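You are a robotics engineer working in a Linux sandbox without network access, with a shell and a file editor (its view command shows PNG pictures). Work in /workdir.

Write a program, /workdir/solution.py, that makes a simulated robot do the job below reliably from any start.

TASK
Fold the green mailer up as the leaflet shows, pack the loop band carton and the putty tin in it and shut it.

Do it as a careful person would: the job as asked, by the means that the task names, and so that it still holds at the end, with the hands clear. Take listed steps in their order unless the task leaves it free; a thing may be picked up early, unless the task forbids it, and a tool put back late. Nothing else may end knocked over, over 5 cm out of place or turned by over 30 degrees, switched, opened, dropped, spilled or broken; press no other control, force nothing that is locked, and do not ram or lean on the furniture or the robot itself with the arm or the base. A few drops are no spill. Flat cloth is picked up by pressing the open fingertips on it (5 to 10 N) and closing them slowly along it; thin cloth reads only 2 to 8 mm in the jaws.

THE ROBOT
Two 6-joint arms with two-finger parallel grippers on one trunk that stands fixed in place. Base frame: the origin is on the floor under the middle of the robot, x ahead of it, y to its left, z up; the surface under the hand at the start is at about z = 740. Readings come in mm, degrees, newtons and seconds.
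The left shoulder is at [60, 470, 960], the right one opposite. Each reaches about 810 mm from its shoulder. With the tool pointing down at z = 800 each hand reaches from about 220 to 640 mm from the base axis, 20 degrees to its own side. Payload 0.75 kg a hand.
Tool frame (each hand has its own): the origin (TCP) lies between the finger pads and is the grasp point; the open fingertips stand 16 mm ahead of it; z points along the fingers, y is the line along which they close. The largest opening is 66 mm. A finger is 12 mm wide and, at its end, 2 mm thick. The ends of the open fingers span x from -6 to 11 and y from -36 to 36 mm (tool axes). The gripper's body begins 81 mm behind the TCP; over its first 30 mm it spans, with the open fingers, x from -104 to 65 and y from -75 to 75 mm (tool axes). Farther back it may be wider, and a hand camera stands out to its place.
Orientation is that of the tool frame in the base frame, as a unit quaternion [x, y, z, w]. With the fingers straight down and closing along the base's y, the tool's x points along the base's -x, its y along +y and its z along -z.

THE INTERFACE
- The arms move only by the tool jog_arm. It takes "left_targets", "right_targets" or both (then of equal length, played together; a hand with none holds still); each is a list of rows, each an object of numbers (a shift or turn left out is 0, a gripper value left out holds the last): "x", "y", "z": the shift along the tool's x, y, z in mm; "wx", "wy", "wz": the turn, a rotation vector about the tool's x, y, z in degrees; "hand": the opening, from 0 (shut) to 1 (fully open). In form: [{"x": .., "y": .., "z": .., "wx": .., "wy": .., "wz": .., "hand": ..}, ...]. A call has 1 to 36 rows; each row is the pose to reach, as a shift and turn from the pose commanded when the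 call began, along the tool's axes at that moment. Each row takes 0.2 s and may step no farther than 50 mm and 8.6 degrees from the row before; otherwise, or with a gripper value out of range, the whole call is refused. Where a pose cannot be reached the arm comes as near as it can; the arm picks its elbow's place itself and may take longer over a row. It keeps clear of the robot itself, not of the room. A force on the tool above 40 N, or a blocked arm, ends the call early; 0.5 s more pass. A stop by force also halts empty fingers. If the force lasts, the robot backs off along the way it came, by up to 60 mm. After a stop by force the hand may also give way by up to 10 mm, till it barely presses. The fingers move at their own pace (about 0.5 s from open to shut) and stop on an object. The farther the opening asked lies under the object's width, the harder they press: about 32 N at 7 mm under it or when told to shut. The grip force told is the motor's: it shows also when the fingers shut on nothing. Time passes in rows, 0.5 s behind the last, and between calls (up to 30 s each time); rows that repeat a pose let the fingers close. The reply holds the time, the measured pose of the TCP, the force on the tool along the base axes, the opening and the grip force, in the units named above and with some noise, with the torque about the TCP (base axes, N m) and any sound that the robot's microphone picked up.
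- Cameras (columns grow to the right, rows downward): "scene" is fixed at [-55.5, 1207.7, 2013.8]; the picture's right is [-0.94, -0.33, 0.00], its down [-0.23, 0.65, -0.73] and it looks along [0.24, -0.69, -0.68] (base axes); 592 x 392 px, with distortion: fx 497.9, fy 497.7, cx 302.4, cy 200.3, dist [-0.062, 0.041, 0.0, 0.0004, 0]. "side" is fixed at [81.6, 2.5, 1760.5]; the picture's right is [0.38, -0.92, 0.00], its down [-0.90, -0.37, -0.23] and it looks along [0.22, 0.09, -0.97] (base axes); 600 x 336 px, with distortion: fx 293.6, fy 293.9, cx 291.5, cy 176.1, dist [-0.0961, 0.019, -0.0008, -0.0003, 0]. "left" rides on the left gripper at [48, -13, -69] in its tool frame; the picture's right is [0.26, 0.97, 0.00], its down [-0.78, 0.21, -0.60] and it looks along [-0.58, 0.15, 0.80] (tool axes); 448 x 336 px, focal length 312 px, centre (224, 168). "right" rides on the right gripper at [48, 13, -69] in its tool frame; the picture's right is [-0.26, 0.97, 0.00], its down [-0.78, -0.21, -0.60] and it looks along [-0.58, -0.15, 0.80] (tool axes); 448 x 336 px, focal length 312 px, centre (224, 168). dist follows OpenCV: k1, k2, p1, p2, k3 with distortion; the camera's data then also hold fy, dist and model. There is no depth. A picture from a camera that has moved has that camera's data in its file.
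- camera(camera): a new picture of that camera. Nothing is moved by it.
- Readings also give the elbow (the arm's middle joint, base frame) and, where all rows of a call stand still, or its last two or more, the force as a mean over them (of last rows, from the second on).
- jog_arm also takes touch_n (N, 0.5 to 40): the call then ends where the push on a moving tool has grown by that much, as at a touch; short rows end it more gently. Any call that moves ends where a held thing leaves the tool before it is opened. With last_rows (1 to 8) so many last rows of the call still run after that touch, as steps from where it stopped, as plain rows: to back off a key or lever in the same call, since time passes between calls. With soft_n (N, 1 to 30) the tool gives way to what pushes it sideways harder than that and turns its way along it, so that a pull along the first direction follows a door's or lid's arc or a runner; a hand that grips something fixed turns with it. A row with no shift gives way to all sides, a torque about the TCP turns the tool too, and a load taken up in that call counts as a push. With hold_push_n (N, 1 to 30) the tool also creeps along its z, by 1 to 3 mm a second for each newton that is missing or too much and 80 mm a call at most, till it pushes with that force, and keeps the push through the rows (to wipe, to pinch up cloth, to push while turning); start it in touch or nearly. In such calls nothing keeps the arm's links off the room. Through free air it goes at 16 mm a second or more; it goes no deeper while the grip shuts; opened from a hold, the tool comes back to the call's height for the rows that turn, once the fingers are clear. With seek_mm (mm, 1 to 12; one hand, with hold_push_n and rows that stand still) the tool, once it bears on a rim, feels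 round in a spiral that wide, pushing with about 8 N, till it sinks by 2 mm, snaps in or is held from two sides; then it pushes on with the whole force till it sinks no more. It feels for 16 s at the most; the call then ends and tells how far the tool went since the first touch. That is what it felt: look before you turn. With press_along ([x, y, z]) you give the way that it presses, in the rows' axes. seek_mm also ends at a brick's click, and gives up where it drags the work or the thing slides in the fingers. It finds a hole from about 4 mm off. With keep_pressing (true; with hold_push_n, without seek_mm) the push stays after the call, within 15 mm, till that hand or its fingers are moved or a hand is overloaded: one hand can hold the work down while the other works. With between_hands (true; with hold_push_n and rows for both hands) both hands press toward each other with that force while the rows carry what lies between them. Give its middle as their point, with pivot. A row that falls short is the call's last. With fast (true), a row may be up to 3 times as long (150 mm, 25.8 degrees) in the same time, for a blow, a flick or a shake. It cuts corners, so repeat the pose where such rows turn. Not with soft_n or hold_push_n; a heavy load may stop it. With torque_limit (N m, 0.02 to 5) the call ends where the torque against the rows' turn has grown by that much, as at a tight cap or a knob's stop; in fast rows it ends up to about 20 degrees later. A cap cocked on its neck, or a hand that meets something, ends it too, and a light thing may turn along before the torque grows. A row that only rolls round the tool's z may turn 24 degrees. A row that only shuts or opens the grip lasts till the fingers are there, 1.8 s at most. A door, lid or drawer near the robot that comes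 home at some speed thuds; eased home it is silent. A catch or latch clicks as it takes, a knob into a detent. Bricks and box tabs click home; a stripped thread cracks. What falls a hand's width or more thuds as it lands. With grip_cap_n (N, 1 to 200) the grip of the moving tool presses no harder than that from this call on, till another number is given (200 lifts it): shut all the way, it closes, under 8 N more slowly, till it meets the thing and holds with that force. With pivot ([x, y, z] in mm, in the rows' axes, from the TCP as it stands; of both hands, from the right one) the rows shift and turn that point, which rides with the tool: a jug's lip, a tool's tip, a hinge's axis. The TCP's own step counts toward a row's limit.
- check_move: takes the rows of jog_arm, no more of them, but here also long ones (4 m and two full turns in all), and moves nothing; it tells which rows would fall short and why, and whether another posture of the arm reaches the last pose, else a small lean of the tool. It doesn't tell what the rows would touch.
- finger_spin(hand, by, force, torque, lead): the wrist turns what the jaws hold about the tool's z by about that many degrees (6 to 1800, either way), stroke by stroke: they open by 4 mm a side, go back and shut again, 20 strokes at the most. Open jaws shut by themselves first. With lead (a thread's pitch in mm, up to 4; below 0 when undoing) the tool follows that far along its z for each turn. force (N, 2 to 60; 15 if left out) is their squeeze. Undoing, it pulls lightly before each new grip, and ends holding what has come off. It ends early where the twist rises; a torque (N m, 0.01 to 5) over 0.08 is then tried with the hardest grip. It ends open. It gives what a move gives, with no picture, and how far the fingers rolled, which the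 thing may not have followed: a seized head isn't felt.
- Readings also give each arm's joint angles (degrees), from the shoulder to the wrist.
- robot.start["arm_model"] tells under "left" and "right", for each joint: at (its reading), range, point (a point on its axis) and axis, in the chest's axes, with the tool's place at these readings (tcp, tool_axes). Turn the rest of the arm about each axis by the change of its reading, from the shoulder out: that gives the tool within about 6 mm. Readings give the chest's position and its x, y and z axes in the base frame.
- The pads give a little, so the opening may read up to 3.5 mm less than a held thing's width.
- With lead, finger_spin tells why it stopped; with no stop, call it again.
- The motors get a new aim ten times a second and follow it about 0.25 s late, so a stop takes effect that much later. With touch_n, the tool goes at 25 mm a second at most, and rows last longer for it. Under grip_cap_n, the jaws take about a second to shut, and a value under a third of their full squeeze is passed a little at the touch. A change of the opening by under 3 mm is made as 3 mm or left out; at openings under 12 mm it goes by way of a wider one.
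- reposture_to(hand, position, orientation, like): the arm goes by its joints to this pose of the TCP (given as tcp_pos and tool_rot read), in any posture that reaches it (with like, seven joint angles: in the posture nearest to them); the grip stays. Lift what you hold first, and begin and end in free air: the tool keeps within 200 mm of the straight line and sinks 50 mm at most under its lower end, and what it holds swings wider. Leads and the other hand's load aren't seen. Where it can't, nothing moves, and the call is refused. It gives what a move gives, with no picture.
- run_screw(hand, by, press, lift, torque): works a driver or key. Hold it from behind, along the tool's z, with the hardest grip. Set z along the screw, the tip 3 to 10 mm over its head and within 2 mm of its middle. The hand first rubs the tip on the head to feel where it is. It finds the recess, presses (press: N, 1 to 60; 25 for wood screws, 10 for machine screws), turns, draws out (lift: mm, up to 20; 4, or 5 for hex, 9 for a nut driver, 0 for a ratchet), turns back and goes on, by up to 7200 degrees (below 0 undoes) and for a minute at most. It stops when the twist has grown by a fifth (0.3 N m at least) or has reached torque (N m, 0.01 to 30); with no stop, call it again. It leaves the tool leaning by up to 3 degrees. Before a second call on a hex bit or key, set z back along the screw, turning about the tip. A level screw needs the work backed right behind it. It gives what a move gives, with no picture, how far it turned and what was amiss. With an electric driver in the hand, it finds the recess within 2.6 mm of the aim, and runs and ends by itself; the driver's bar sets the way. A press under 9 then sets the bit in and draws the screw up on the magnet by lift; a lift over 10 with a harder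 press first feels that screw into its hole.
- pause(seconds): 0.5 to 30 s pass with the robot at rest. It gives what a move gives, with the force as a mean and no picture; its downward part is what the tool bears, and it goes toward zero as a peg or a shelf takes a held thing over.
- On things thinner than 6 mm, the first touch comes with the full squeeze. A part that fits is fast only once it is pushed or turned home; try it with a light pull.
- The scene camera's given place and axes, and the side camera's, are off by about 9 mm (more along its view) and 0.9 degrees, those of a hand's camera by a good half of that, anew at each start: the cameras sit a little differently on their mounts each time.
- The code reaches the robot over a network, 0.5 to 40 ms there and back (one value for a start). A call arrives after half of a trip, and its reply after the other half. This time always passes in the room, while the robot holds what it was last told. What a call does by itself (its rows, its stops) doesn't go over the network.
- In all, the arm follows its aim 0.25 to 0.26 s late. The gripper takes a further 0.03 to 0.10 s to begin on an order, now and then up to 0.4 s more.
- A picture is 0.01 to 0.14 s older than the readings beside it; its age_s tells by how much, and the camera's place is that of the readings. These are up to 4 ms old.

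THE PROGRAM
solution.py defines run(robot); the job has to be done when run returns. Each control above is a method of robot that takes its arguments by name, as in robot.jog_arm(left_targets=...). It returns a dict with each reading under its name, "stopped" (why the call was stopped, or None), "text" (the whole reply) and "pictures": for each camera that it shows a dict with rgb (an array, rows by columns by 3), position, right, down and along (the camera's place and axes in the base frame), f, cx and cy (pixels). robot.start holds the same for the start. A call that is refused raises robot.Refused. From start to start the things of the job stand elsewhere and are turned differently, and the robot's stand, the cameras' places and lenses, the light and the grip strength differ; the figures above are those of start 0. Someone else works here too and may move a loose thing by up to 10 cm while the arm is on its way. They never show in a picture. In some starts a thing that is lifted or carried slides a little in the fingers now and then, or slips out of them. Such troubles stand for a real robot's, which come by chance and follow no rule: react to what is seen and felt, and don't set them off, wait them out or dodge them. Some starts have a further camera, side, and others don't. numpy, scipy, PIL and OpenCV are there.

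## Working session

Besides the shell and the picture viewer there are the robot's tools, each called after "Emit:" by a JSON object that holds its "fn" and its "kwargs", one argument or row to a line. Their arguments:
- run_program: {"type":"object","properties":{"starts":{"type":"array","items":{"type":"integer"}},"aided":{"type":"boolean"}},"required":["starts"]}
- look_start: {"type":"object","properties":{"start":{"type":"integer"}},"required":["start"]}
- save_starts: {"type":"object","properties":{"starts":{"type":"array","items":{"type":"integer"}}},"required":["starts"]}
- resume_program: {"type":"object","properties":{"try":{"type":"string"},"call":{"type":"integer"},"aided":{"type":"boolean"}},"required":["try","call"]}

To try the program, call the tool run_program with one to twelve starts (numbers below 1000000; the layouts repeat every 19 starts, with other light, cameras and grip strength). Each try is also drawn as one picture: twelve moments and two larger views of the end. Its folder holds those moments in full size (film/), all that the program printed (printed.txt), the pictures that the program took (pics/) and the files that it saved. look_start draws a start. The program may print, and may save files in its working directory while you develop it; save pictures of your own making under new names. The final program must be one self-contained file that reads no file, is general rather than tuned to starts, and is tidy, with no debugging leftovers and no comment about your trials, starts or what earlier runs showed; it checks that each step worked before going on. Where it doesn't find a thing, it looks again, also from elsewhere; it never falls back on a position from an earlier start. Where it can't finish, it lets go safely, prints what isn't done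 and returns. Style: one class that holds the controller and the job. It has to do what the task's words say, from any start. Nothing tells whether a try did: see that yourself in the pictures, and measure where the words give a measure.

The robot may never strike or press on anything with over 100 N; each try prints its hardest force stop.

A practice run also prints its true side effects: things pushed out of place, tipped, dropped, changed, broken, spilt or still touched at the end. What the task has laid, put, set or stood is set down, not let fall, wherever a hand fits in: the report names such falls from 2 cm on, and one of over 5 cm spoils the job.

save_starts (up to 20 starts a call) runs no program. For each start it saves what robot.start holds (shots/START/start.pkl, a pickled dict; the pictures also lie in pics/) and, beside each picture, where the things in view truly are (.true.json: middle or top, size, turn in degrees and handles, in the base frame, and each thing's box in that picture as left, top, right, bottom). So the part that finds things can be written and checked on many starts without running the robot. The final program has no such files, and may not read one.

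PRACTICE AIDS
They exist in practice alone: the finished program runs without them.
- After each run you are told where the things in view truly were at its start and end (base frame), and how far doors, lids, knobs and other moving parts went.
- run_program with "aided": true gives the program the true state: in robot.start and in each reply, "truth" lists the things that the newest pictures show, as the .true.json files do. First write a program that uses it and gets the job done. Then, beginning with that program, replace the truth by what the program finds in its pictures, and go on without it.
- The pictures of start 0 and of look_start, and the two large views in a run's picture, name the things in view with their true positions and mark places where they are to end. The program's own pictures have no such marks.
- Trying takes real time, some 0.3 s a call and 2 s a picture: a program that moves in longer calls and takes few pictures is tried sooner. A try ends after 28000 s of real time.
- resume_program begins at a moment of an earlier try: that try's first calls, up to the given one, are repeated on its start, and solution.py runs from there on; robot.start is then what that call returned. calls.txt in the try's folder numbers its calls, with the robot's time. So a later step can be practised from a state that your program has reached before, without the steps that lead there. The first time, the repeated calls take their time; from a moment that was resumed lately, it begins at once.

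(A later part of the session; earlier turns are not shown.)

```bash
cd /workdir; ls; wc -l src/*.py dev/*.py | tail -60
```

```text
__pycache__
dev
pics
runs
shots
solution.py
src
start0
    20 dev/e17.py
     7 dev/e18.py
    24 dev/e19.py
    21 dev/e2.py
     9 dev/e20.py
     9 dev/e21.py
    25 dev/e22.py
    27 dev/e23.py
     6 dev/e24.py
    20 dev/e25.py
     3 dev/e26.py
     5 dev/e27.py
    11 dev/e28.py
    11 dev/e29.py
    21 dev/e3.py
     3 dev/e30.py
    12 dev/e31.py
     9 dev/e32.py
    34 dev/e4.py
    41 dev/e5.py
    14 dev/e6.py
    26 dev/e7.py
    32 dev/e8.py
    31 dev/e9.py
    14 dev/fing1.py
    29 dev/fing2.py
    25 dev/fit1.py
     6 dev/fit10.py
    30 dev/fit2.py
    39 dev/fit3.py
    38 dev/fit4.py
    42 dev/fit5.py
    34 dev/fit6.py
    24 dev/fit7.py
    45 dev/fit8.py
    19 dev/fit9.py
    17 dev/geo1.py
    24 dev/h.py
    28 dev/kin.py
   109 dev/lib.py
    32 dev/mont.py
    25 dev/plat.py
     6 dev/rd.py
    17 dev/rect.py
    25 dev/t1.py
    15 dev/t2.py
    14 dev/t3.py
    21 dev/t4.py
    20 dev/t5.py
    10 dev/t6.py
    16 dev/t7.py
    13 dev/t8.py
    19 dev/t9.py
    13 dev/tq.py
    21 dev/tq2.py
    11 dev/tr.py
    11 dev/v1.py
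     9 dev/v2.py
    58 dev/vis0.py
  2686 total
```

```bash
cd /workdir; cat src/a_head.py src/b_arm.py
```

```text
"""Folds the green mailer, packs the carton and the tin in it and shuts it.

Lengths are in mm, forces in N. Mailer frame: origin under the middle of the floor, u toward the
lid, v to the left, w up. The pose of a hand is the point between its fingertips and its tool axes.
"""
import re
from collections import namedtuple

import cv2
import numpy as np
from scipy import ndimage
from scipy.optimize import least_squares
from scipy.spatial.transform import Rotation

HANDS = ('left', 'right')
SIDE = {'left': 1, 'right': -1}
OTHER = {'left': 'right', 'right': 'left'}
TABLE, TABLE_FRICTION = 740.0, 0.35
X, Y, Z = np.eye(3)

# The arms: lengths, ranges, and how far the soft joints (degrees) yield to a torque (N m).
UPPER_ARM, FOREARM, HAND_LENGTH = np.array([60.0, 0.0, 300.0]), 300.0, 199.7
JOINT_MIN = np.radians([-175, -104, 2, -175, -105, -175])
JOINT_MAX = np.radians([175, 70, 178, 175, 126, 175])
JOINT_SAG = np.array([0.0, 0.14, 0.21, 0.4, 0.35, 0.5])
JOINT_GIVE = np.array([0.72, 0.18, 0.21, 0.8, 0.45, 0.8])
JOINT_BIAS = np.array([-0.06, 0.05, 0.0, 0.04, 0.17, 0.0])
JOINT_DRAG = np.array([0.12, 0.25, 0.33, 0.13, 0.19, 0.13])
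TIP = np.array([3.9, 0.0, 16.0])
OPENING = 66.0
FINGER_LINES = np.array([[(-9.67, 35.24, -10), (-1.05, 33, 16)], [(-1.05, 33, 16), (8.91, 33, 16)],
                         [(8.91, 34.67, 16), (14.49, 45.26, -10)]])

HAND_PARTS = np.array([[(-22, -75, -111), (22, 75, -81)], [(25, -32, -105), (68, 32, -60)],
                       [(-104, -32, -155), (-45, 32, -95)], [(-38, -38, -235), (38, 38, -111)]], float)
HAND_HULL = np.array([(x, y, z) for part in HAND_PARTS for x in part[:, 0] for y in part[:, 1] for z in part[:, 2]])
STAND_FRONT, STAND_TOP = 175.0, 835.0
STATION = np.array([390.0, 0.0, 0.0])

# Views of the flat blank: u, v of the spot looked at, distance, tilt, heading and roll of the hand.
SURVEY_VIEWS = [(70, 20, 380, 0, 0, 0), (40, 110, 300, -10, 0, 60), (0, 170, 240, 0, 0, 95), (30, 140, 240, 25, 50, -10),
                (120, 60, 300, 20, 0, 10), (60, 40, 260, 15, 0, -60), (60, 140, 220, 20, -50, 40),
                (90, 120, 190, -10, 0, -20)]

# The left half of the flat blank's outline.
CARD = 3.0
HALF_OUTLINE = [
    (-113, 0), (-116.2, 8.5), (-124.1, 11.2), (-124.1, 95), (-122.1, 95), (-120, 127.1), (-106.2, 152),
    (-67.5, 152), (-65, 149), (-65, 95), (-61.7, 98.3), (-62.6, 161.3), (-58.5, 161.3), (-55.4, 228.5),
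    (-45, 228.5), (-43, 229.7), (-22, 229.7), (-20, 228.5), (20, 228.5), (22, 229.7), (43, 229.7),
    (45, 228.5), (55.4, 228.5), (58.5, 161.3), (62.6, 161.3), (61.7, 98.3), (65, 95), (65, 149),
    (67.5, 152), (106.2, 152), (120, 127.1), (122.1, 95), (124.1, 95), (124.1, 87.2), (127.5, 87.2),
    (129.5, 98.4), (138.5, 112.3), (153.3, 125.7), (177.4, 140.7), (218.6, 140.7), (237.5, 87.2),
    (244.5, 87.4), (244.5, 82.2), (281.4, 82.2), (290, 79.4), (297.1, 73.2), (301, 63.4), (301, 0)]
OUTLINE = np.array(HALF_OUTLINE + [(u, -v) for u, v in HALF_OUTLINE[-2:0:-1]], float)

# The panels: the one that each hangs on, its crease (a point and the way outward) and its outline when flat.
Panel = namedtuple('Panel', 'parent crease outward outline')
PANELS = {
    'floor': Panel(None, (0, 0), (1, 0), [(-61.5, -98.3), (61.5, -98.3), (61.5, 98.3), (-61.5, 98.3)]),
    'front': Panel('floor', (-61.5, 0), (-1, 0), [
        (-61.5, 95), (-124.1, 95), (-124.1, 11.2), (-116.2, 8.5), (-113, 0), (-116.2, -8.5), (-124.1, -11.2),
        (-124.1, -95), (-61.5, -95)]),
    'back': Panel('floor', (61.5, 0), (1, 0), [(61.5, -95), (124.5, -95), (124.5, 95), (61.5, 95)]),
    'lid': Panel('back', (124.5, 0), (1, 0), [(124.5, -87.2), (244.2, -87.2), (244.2, 87.2), (124.5, 87.2)]),
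    'flap': Panel('lid', (244.2, 0), (1, 0), [
        (244.2, -82.2), (281.4, -82.2), (290, -79.4), (297.1, -73.2), (301, -63.4), (301, 63.4), (297.1, 73.2),
        (290, 79.4), (281.4, 82.2), (244.2, 82.2)])}
for _hand in HANDS:
    for _name, _parent, _v, _outline in (
            ('front ear', 'front', 95, [(-65, 95), (-65, 149), (-67.5, 152), (-106.2, 152), (-120, 127.1), (-122.1, 95)]),
            ('back ear', 'back', 95, [(122.1, 95), (120, 127.1), (106.2, 152), (67.5, 152), (65, 149), (65, 95)]),
            ('wall', 'floor', 98.3, [(61.7, 98.3), (62.6, 161.3), (-62.6, 161.3), (-61.7, 98.3)]),
            ('rim', _hand + ' wall', 161.3, [(58.5, 161.3), (58.2, 168.2), (-58.2, 168.2), (-58.5, 161.3)]),
            ('lining', _hand + ' rim', 168.2, [(58.2, 168.2), (55.4, 228.5), (-55.4, 228.5), (-58.2, 168.2)]),
            ('wing', 'lid', 87.2, [(237.5, 87.2), (218.6, 140.7), (177.4, 140.7), (153.3, 125.7), (138.5, 112.3),
                                   (129.5, 98.4), (127.5, 87.2)])):
        PANELS[f'{_hand} {_name}'] = Panel(_parent, (0, SIDE[_hand] * _v), (0, SIDE[_hand]),
                                           [(u, SIDE[_hand] * v) for u, v in _outline[::SIDE[_hand]]])

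BOUNDS = np.array([[(*np.min(p.outline, 0), 0), (*np.max(p.outline, 0), CARD)] for p in PANELS.values()])

# The blank in cells of a quarter of a millimetre: 2 on its green face, 1 on its cut edge.
SHEET_CORNER = np.array([-130.0, -235.0])
SHEET = cv2.fillPoly(np.zeros((1880, 1750), np.uint8), [np.int32(np.round(4 * (OUTLINE - SHEET_CORNER)))], 1)
SHEET += cv2.erode(SHEET, np.ones((5, 5), np.uint8))

# Rolling a side in: angle of the wall and of the two creases on its top, slope and tilt of the hand, force.
LIFT_PATH = [(15, 18, 45, 0, 1), (30, 28, 48, 0, 1), (50, 38, 62, 0, 1.5), (68, 50, 78, 15, 2), (82, 65, 86, 28, 2),
             (89, 80, 90, 30, 2.5)]
TUCK_PATH = [(89, 80, 90, 30, 2.5, 15), (90, 105, 90, 30, 3, 11), (90, 130, 96, 28, 3, 2), (90, 150, 102, 28, 2, 2),
             (90, 162, 105, 28, 1, 2)]

Pose = namedtuple('Pose', 'p R gap push', defaults=(None, (0.0, 0.0, 0.0)))


class Failed(Exception):
    """A step that cannot be finished."""


def unit(v):
    v = np.asarray(v, float)
    return v / np.linalg.norm(v)


def sin(degrees):
    return np.sin(np.radians(degrees))


def cos(degrees):
    return np.cos(np.radians(degrees))


def turn(rotvec):
    """The matrix of a rotation vector given in degrees."""
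    return cv2.Rodrigues(np.radians(np.asarray(rotvec, float)))[0]


def rotvec(R):
    return Rotation.from_matrix(R).as_rotvec(degrees=True)


def tool_axes(fingers, back):
    """Tool axes from the way the fingers point and, roughly, the side that the camera is on."""
    z = unit(fingers)
    x = unit(back - z * (z @ back))
    return np.column_stack([x, np.cross(z, x), z])


def folded(name, angles):
    """The turn and the shift that take a panel from the flat blank to its place at these crease angles."""
    panel = PANELS[name]
    if panel.parent is None:
        return np.eye(3), np.zeros(3)
    R, shift = folded(panel.parent, angles)
    fold = turn(angles.get(name, 0.0) * np.array([panel.outward[1], -panel.outward[0], 0]))
    crease = np.array([*panel.crease, CARD / 2])
    return R @ fold, shift + R @ (crease - fold @ crease)


def about_y(a):
    c, s = np.cos(a), np.sin(a)
    return np.array([[c, 0, s], [0, 1, 0], [-s, 0, c]])


def about_z(a):
    c, s = np.cos(a), np.sin(a)
    return np.array([[c, -s, 0], [s, c, 0], [0, 0, 1]])


def shoulder(hand):
    return np.array([60.0, 470.0 * SIDE[hand], 960.0])


def forward(hand, q):
    """TCP, tool axes, joint axes and a point on each axis, for the joint angles q (radians)."""
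    side, base = SIDE[hand], shoulder(hand)
    waist = about_z(-side * q[0])
    upper = waist @ about_y(q[1])
    fore = upper @ about_y(q[2])
    rolled = fore @ about_z(-side * q[3])
    R = rolled @ about_y(q[4]) @ about_z(-side * q[5])
    elbow = base + upper @ UPPER_ARM
    wrist = elbow + fore[:, 2] * FOREARM
    axes = np.array([-side * Z, waist[:, 1], waist[:, 1], -side * fore[:, 2], rolled[:, 1], -side * R[:, 2]])
    return wrist + R[:, 2] * HAND_LENGTH, R, axes, np.array([base, base, elbow, wrist, wrist, wrist])


def inverse(hand, p, R):
    """The joint angles for a pose of the TCP, with elbow up and wrist down; None if out of reach."""
    side, wrist = SIDE[hand], p - R[:, 2] * HAND_LENGTH - shoulder(hand)
    upper, kink = np.linalg.norm(UPPER_ARM), np.arctan2(UPPER_ARM[0], UPPER_ARM[2])
    stretch = (wrist @ wrist - upper ** 2 - FOREARM ** 2) / (2 * upper * FOREARM)
    if abs(stretch) > 1:
        return None
    bend, heading = np.arccos(stretch), np.arctan2(wrist[1], wrist[0])
    lift = (np.arctan2(np.hypot(*wrist[:2]), wrist[2])
            - np.arctan2(FOREARM * np.sin(bend), upper + FOREARM * np.cos(bend)))
    M = (about_z(heading) @ about_y(lift + bend)).T @ R
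    return np.array([-side * heading, lift - kink, bend + kink, -side * np.arctan2(M[1, 2], M[0, 2]),
                     np.arccos(np.clip(M[2, 2], -1, 1)), -side * np.arctan2(M[2, 1], -M[2, 0])])


def project(picture, place, axes, points):
    """The pixels of points, for a camera at place with the axes right, down and along as columns."""
    d = (points - place) @ axes
    x, y = np.moveaxis(d[..., :2] / np.maximum(d[..., 2:], 1.0), -1, 0)
    if 'dist' in picture:
        k1, k2, p1, p2, k3 = picture['dist']
        r = np.minimum(x * x + y * y, 3)
        gain = 1 + k1 * r + k2 * r * r + k3 * r ** 3
        x, y = x * gain + 2 * p1 * x * y + p2 * (r + 2 * x * x), y * gain + p1 * (r + 2 * y * y) + 2 * p2 * x * y
    return np.stack([picture['f'] * x + picture['cx'], picture.get('fy', picture['f']) * y + picture['cy']], -1)


def rays_of(picture, axes, pixels):
    """The unit directions in which a camera sees these pixels."""
    lens = np.array([[picture['f'], 0, picture['cx']], [0, picture.get('fy', picture['f']), picture['cy']], [0, 0, 1]])
    flat = cv2.undistortPoints(np.reshape(pixels, (-1, 1, 2)).astype(float), lens, np.array(picture.get('dist', [0.0] * 5)))
    rays = np.column_stack([flat[:, 0], np.ones(len(flat))]) @ axes.T
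    return rays / np.linalg.norm(rays, axis=1)[:, None]


def camera_pose(picture):
    U, _, V = np.linalg.svd(np.array([picture['right'], picture['down'], picture['along']], float).T)
    return np.array(picture['position'], float), U @ V


def sample(image, pixels, outside=0.0):
    return ndimage.map_coordinates(image, [pixels[..., 1], pixels[..., 0]], order=1, cval=outside)


def chroma(rgb):
    return rgb.astype(np.float32) @ np.float32([-0.5, 1, -0.5])


def greenness(rgb):
    f = cv2.GaussianBlur(rgb.astype(np.float32), (0, 0), 0.7)
    return (f[..., 1] - np.maximum(f[..., 0], f[..., 2] - 2)) / (f.mean(-1) + 12)


def edge_points(polygon, step):
    """Points along a polygon's sides and the direction of the side at each."""
    points, ways = [], []
    for a, b in zip(polygon, np.roll(polygon, -1, 0)):
        length = np.linalg.norm(b - a)
        if length >= 6:
            n = max(1, int((length - 4) / step))
            points.append(a + ((2 + (np.arange(n) + 0.5) / n * (length - 4)) / length)[:, None] * (b - a))
            ways.append(np.tile((b - a) / length, (n, 1)))
    return np.vstack(points), np.vstack(ways)


BORDERS = np.array([(k, *point, w, *way, 0) for k, panel in enumerate(PANELS.values())
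                    for point, way in zip(*edge_points(np.array(panel.outline, float), 4.0)) for w in (0, CARD)])


def shaped(angles):
    """The turns and the shifts of all panels at these crease angles."""
    return tuple(map(np.array, zip(*(folded(name, angles) for name in PANELS))))


def borders(shape, which=slice(None), along=0.0):
    """Points on the borders of the panels' faces, in the mailer's frame."""
    rows = BORDERS[which]
    turns, shifts = (a[rows[:, 0].astype(int)] for a in shape)
    return np.einsum('nij,nj->ni', turns, rows[:, 1:4] + along * rows[:, 4:]) + shifts


def cast(shape, place, rays):
    """For each ray: how far off it meets the card, and whether on a green face rather than a cut edge."""
    turns, shifts = shape
    starts, ways = np.einsum('pji,pj->pi', turns, place - shifts), (rays @ turns + 1e-9).astype(np.float32)
    a, b = ((BOUNDS[:, k] - starts).astype(np.float32)[:, None] / ways for k in (0, 1))
    near, far = np.minimum(a, b).max(-1), np.maximum(a, b).min(-1)
    panel, ray = np.nonzero((near < far) & (near > 0))
    reach = near[panel, ray, None] + (far - near)[panel, ray, None] * np.linspace(0, 1, 5)
    cells = np.int32(4 * (starts[panel, None, :2] + reach[..., None] * ways[panel, ray, None, :2] - SHEET_CORNER) + 0.5)
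    sheet = SHEET[cells[..., 1], cells[..., 0]]
    reach = np.where(sheet > 0, reach, np.inf).min(1)
    order = np.argsort(-reach)
    depth, green = np.full(len(rays), np.inf), np.zeros(len(rays), bool)
    depth[ray[order]], green[ray[order]] = reach[order], sheet[order, 0] == 2
    return depth, green


def edge_normals(picture, camera, points, ways, outward):
    """Pixels of edge points and the unit normals of the edges there, on the side of outward."""
    pixels = project(picture, *camera, points)
    along = project(picture, *camera, points + 0.5 * ways) - pixels
    normals = np.column_stack([-along[:, 1], along[:, 0]])
    normals *= np.sign((normals * (project(picture, *camera, points + 0.5 * outward) - pixels)).sum(1))[:, None]
    return pixels, normals / (np.linalg.norm(normals, axis=1)[:, None] + 1e-9)


def half_level(image, pixels, normals):
    """How far along the normals a nearby fall of the image lies, and how high it is."""
    profile = sample(image, pixels[:, None] + np.arange(-4, 4.1, 0.5)[:, None] * normals[:, None])
    high, low = profile[:, :3].mean(1), profile[:, -3:].mean(1)
    return 0.5 * ((profile[:, 2:-2] - low[:, None]) / (high - low + 1e-6)[:, None]).sum(1) - 3.25, high - low


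class MailerPacker:
    """The controller of both arms and the job."""

    def __init__(self, robot):
        self.robot = robot
        self.reading = robot.start
        self.command = {}
        self.drift = {hand: np.zeros(6) for hand in HANDS}
        self.aim = {}
        self.errors = {hand: np.zeros(18) for hand in HANDS}
        self.mount = {}
        self.clear_view = {}
        self.sightings = []
        self.box = None
        self.angles = dict.fromkeys(list(PANELS)[1:], 0.0)
        for hand in HANDS:
            place, axes = camera_pose(robot.start['pictures'][hand])
            p, R = forward(hand, self.joints(hand))[:2]
            self.mount[hand] = R.T @ (place - p), R.T @ axes
            self.aim[hand] = self.pose(hand)

    # ---------------------------------------------------------------- where the hands truly are

    def joints(self, hand):
        R = Rotation.from_quat(self.reading[hand + '_tool_rot']).as_matrix()
        q = inverse(hand, np.array(self.reading[hand + '_tcp_pos'], float), R)
        return q if q is not None else np.radians(np.delete(self.reading[hand + '_joint angles'], 2))

    def true_tool(self, hand, q, errors=None):
        """The TCP and tool axes at the joint readings q, with the arm's errors taken out.

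        errors: six joint offsets, shift and turn of the arm's base, shift and turn of its camera.
        """
        e = self.errors[hand] if errors is None else errors
        p, R = forward(hand, q + np.radians(e[:6]))[:2]
        lean = turn(e[9:12])
        return shoulder(hand) + e[6:9] + lean @ (p - shoulder(hand)), lean @ R

    def true_camera(self, hand, q, errors=None):
        e = self.errors[hand] if errors is None else errors
        p, R = self.true_tool(hand, q, e)
        place, axes = self.mount[hand]
        return p + R @ (place + e[12:15]), R @ turn(e[15:18]) @ axes

    def pose(self, hand):
        p, R = self.true_tool(hand, self.joints(hand))
        return Pose(p + R @ TIP, R, self.reading[hand + '_gripper_width'])

    def joints_for(self, hand, pose):
        """The joint readings at which the hand truly has this pose; None if it cannot."""
        e = self.errors[hand]
        back = turn(-e[9:12])
        q = inverse(hand, shoulder(hand) + back @ (pose.p - pose.R @ TIP - shoulder(hand) - e[6:9]), back @ pose.R)
        if q is None:
            return None
        q = q - np.radians(e[:6])
        return q if (q > JOINT_MIN + 0.03).all() and (q < JOINT_MAX - 0.03).all() and q[2] > 0.3 else None

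    @staticmethod
    def room(pose):
        """How far the hand's body is from the table and from the stand that the arms are on."""
        body = pose.p + (HAND_HULL - TIP) @ pose.R.T
        points = np.vstack([body, (body + pose.p) / 2, pose.p])
        return min(body[:, 2].min() - TABLE, np.maximum(points[:, 0] - STAND_FRONT, points[:, 2] - STAND_TOP).min())

    # ---------------------------------------------------------------- moving

    @staticmethod
    def loads(hand, q, push):
        """The joint torques (N m) that bear the arm's weight, and those that make the push."""
        p, R, axes, points = forward(hand, q)
        masses = ((0.8, points[1:3].mean(0), 2), (0.75, points[2:4].mean(0), 3),
                  (0.9, points[3] + R @ [-15, 0, 75], 6))
        weight = np.zeros(6)
        for mass, centre, n in masses:
            weight[:n] += 9.81e-3 * mass * np.cross(axes, centre - points)[:n, 2]
        return weight, 1e-3 * np.cross(axes, p + R @ TIP - points) @ np.asarray(push, float)

    def motor_pose(self, hand, q, push, drift):
        """What to command so that the soft, dragging joints come to rest at q."""
        weight, work = self.loads(hand, q, push)
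        drag = JOINT_DRAG + np.array([0, 0.07 * abs(weight[1]), 0, 0, 0, 0])
        return forward(hand, q + np.radians(JOINT_BIAS + JOINT_SAG * weight + JOINT_GIVE * work + drag * drift))[:2]

    def anchor(self, hand):
        """Commands the present pose anew, so that later shifts start from a known command."""
        here = self.pose(hand)
        self.drift[hand] = np.zeros(6)
        p, R = self.motor_pose(hand, self.joints(hand), here.push, 0.0)
        self.reading = self.robot.reposture_to(hand=hand, position=p.tolist(),
                                               orientation=Rotation.from_matrix(R).as_quat().tolist())
        self.command[hand], self.aim[hand] = (p, R), here._replace(gap=self.aim[hand].gap)

    def steps(self, paths, speed, spin):
        """Both hands' paths cut into rows; a path that is shorter waits at its end."""
        rows = {hand: [] for hand in paths}
        last = {hand: self.aim[hand] for hand in paths}
        for k in range(max(map(len, paths.values()))):
            goals = {hand: path[min(k, len(path) - 1)] for hand, path in paths.items()}
            turns = {hand: rotvec(last[hand].R.T @ goal.R) for hand, goal in goals.items()}
            n = max(max(np.linalg.norm(goal.p - last[hand].p) / speed, np.linalg.norm(turns[hand]) / spin)
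                    for hand, goal in goals.items())
            n = max(1, int(np.ceil(5 * n - 1e-6)))
            for hand, goal in goals.items():
                a = last[hand]
                gap = a.gap if goal.gap is None else goal.gap
                for t in np.arange(1, n + 1) / n:
                    rows[hand].append(Pose(a.p + t * (goal.p - a.p), a.R @ turn(t * turns[hand]),
                                           a.gap + t * (gap - a.gap),
                                           (1 - t) * np.asarray(a.push) + t * np.asarray(goal.push)))
                last[hand] = rows[hand][-1]
        return rows

    def move(self, speed=150.0, spin=33.0, rest=0, **paths):
        """Takes the hands along straight pieces through lists of poses (mm/s, degrees/s); tells if they got there."""
        paths = {hand: [path] if isinstance(path, Pose) else list(path) for hand, path in paths.items()}
        rows = {hand: poses + poses[-1:] * rest for hand, poses in self.steps(paths, speed, spin).items()}
        plan = {hand: self.motor_rows(hand, poses) for hand, poses in rows.items()}
        count = len(next(iter(plan.values())))
        for first in range(0, count, 36):
            stop = self.play({hand: plan[hand][first:first + 36] for hand in plan})
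            if stop and 'left the tool' not in self.reading['text']:
                return False
            if stop:
                done = min(first + stop, count - 1)
                return self.move(speed, spin, **{hand: poses[done:] for hand, poses in rows.items()})
        return True

    def motor_rows(self, hand, poses):
        drift, rows = self.drift[hand], []
        q = self.joints_for(hand, self.aim[hand])
        q = self.joints(hand) if q is None else q
        for pose in poses:
            before, q = q, self.joints_for(hand, pose)
            if q is None:
                raise Failed(f'the {hand} hand cannot reach {np.round(pose.p).tolist()}')
            drift = np.clip(drift + np.degrees(q - before) / 0.15, -1, 1)
            rows.append((pose, drift, self.motor_pose(hand, q, pose.push, drift)))
        return rows

    def play(self, plan):
        """One call of jog_arm; gives the row at which it was stopped, or 0."""
        targets = {}
        for hand, rows in plan.items():
            p0, R0 = self.command[hand]
            targets[hand + '_targets'] = [
                dict(zip(('x', 'y', 'z', 'wx', 'wy', 'wz', 'hand'),
                         map(float, [*R0.T @ (p - p0), *rotvec(R0.T @ R), np.clip(pose.gap / OPENING, 0, 1)])))
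                for pose, _, (p, R) in rows]
        self.reading = self.robot.jog_arm(**targets)
        self.clicks += self.reading['text'].count('click')
        stop = 0
        if self.reading['stopped'] or 'out of reach' in self.reading['text']:
            row = re.search(r'in row (\d+)', self.reading['text'])
            stop = min(int(row[1]) if row else 36, len(rows))
        reply = self.reading
        for hand, rows in plan.items():
            self.aim[hand], self.drift[hand], self.command[hand] = rows[stop - 1]
            if stop:
                self.anchor(hand)
        self.reading = dict(self.reading, text=reply['text'])
        return stop

    def swing(self, **goals):
        """Takes the hands to their goals through free air, joint by joint."""
        paths = {}
        for hand, goal in goals.items():
            a, b = self.joints(hand), self.joints_for(hand, goal)
            if b is None:
                raise Failed(f'the {hand} hand cannot reach {np.round(goal.p).tolist()}')
            low = min(self.aim[hand].p[2], goal.p[2])
            paths[hand] = []
            for t in np.linspace(0, 1, 7)[1:-1]:
                p, R = self.true_tool(hand, a + t * (b - a))
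                p = p + R @ TIP
                paths[hand].append(Pose(np.append(p[:2], max(p[2], low)), R, goal.gap))
            paths[hand].append(goal)
        return self.move(speed=190.0, spin=35.0, rest=1, **paths)

    # ---------------------------------------------------------------- the mailer's frame

    def at(self, u, v, w):
        return np.array([*self.box[:2], TABLE]) + self.way(u, v, w)

    def way(self, u, v, w):
        return about_z(np.radians(self.box[2])) @ np.array([u, v, w], float)

    def local(self, p):
        return about_z(-np.radians(self.box[2])) @ (p - np.array([*self.box[:2], TABLE]))


    def on(self, name, point, angles):
        """Where a point of the flat blank is when the creases stand at these angles."""
        R, shift = folded(name, angles)
        return self.at(*R @ np.array(point, float) + shift)
```

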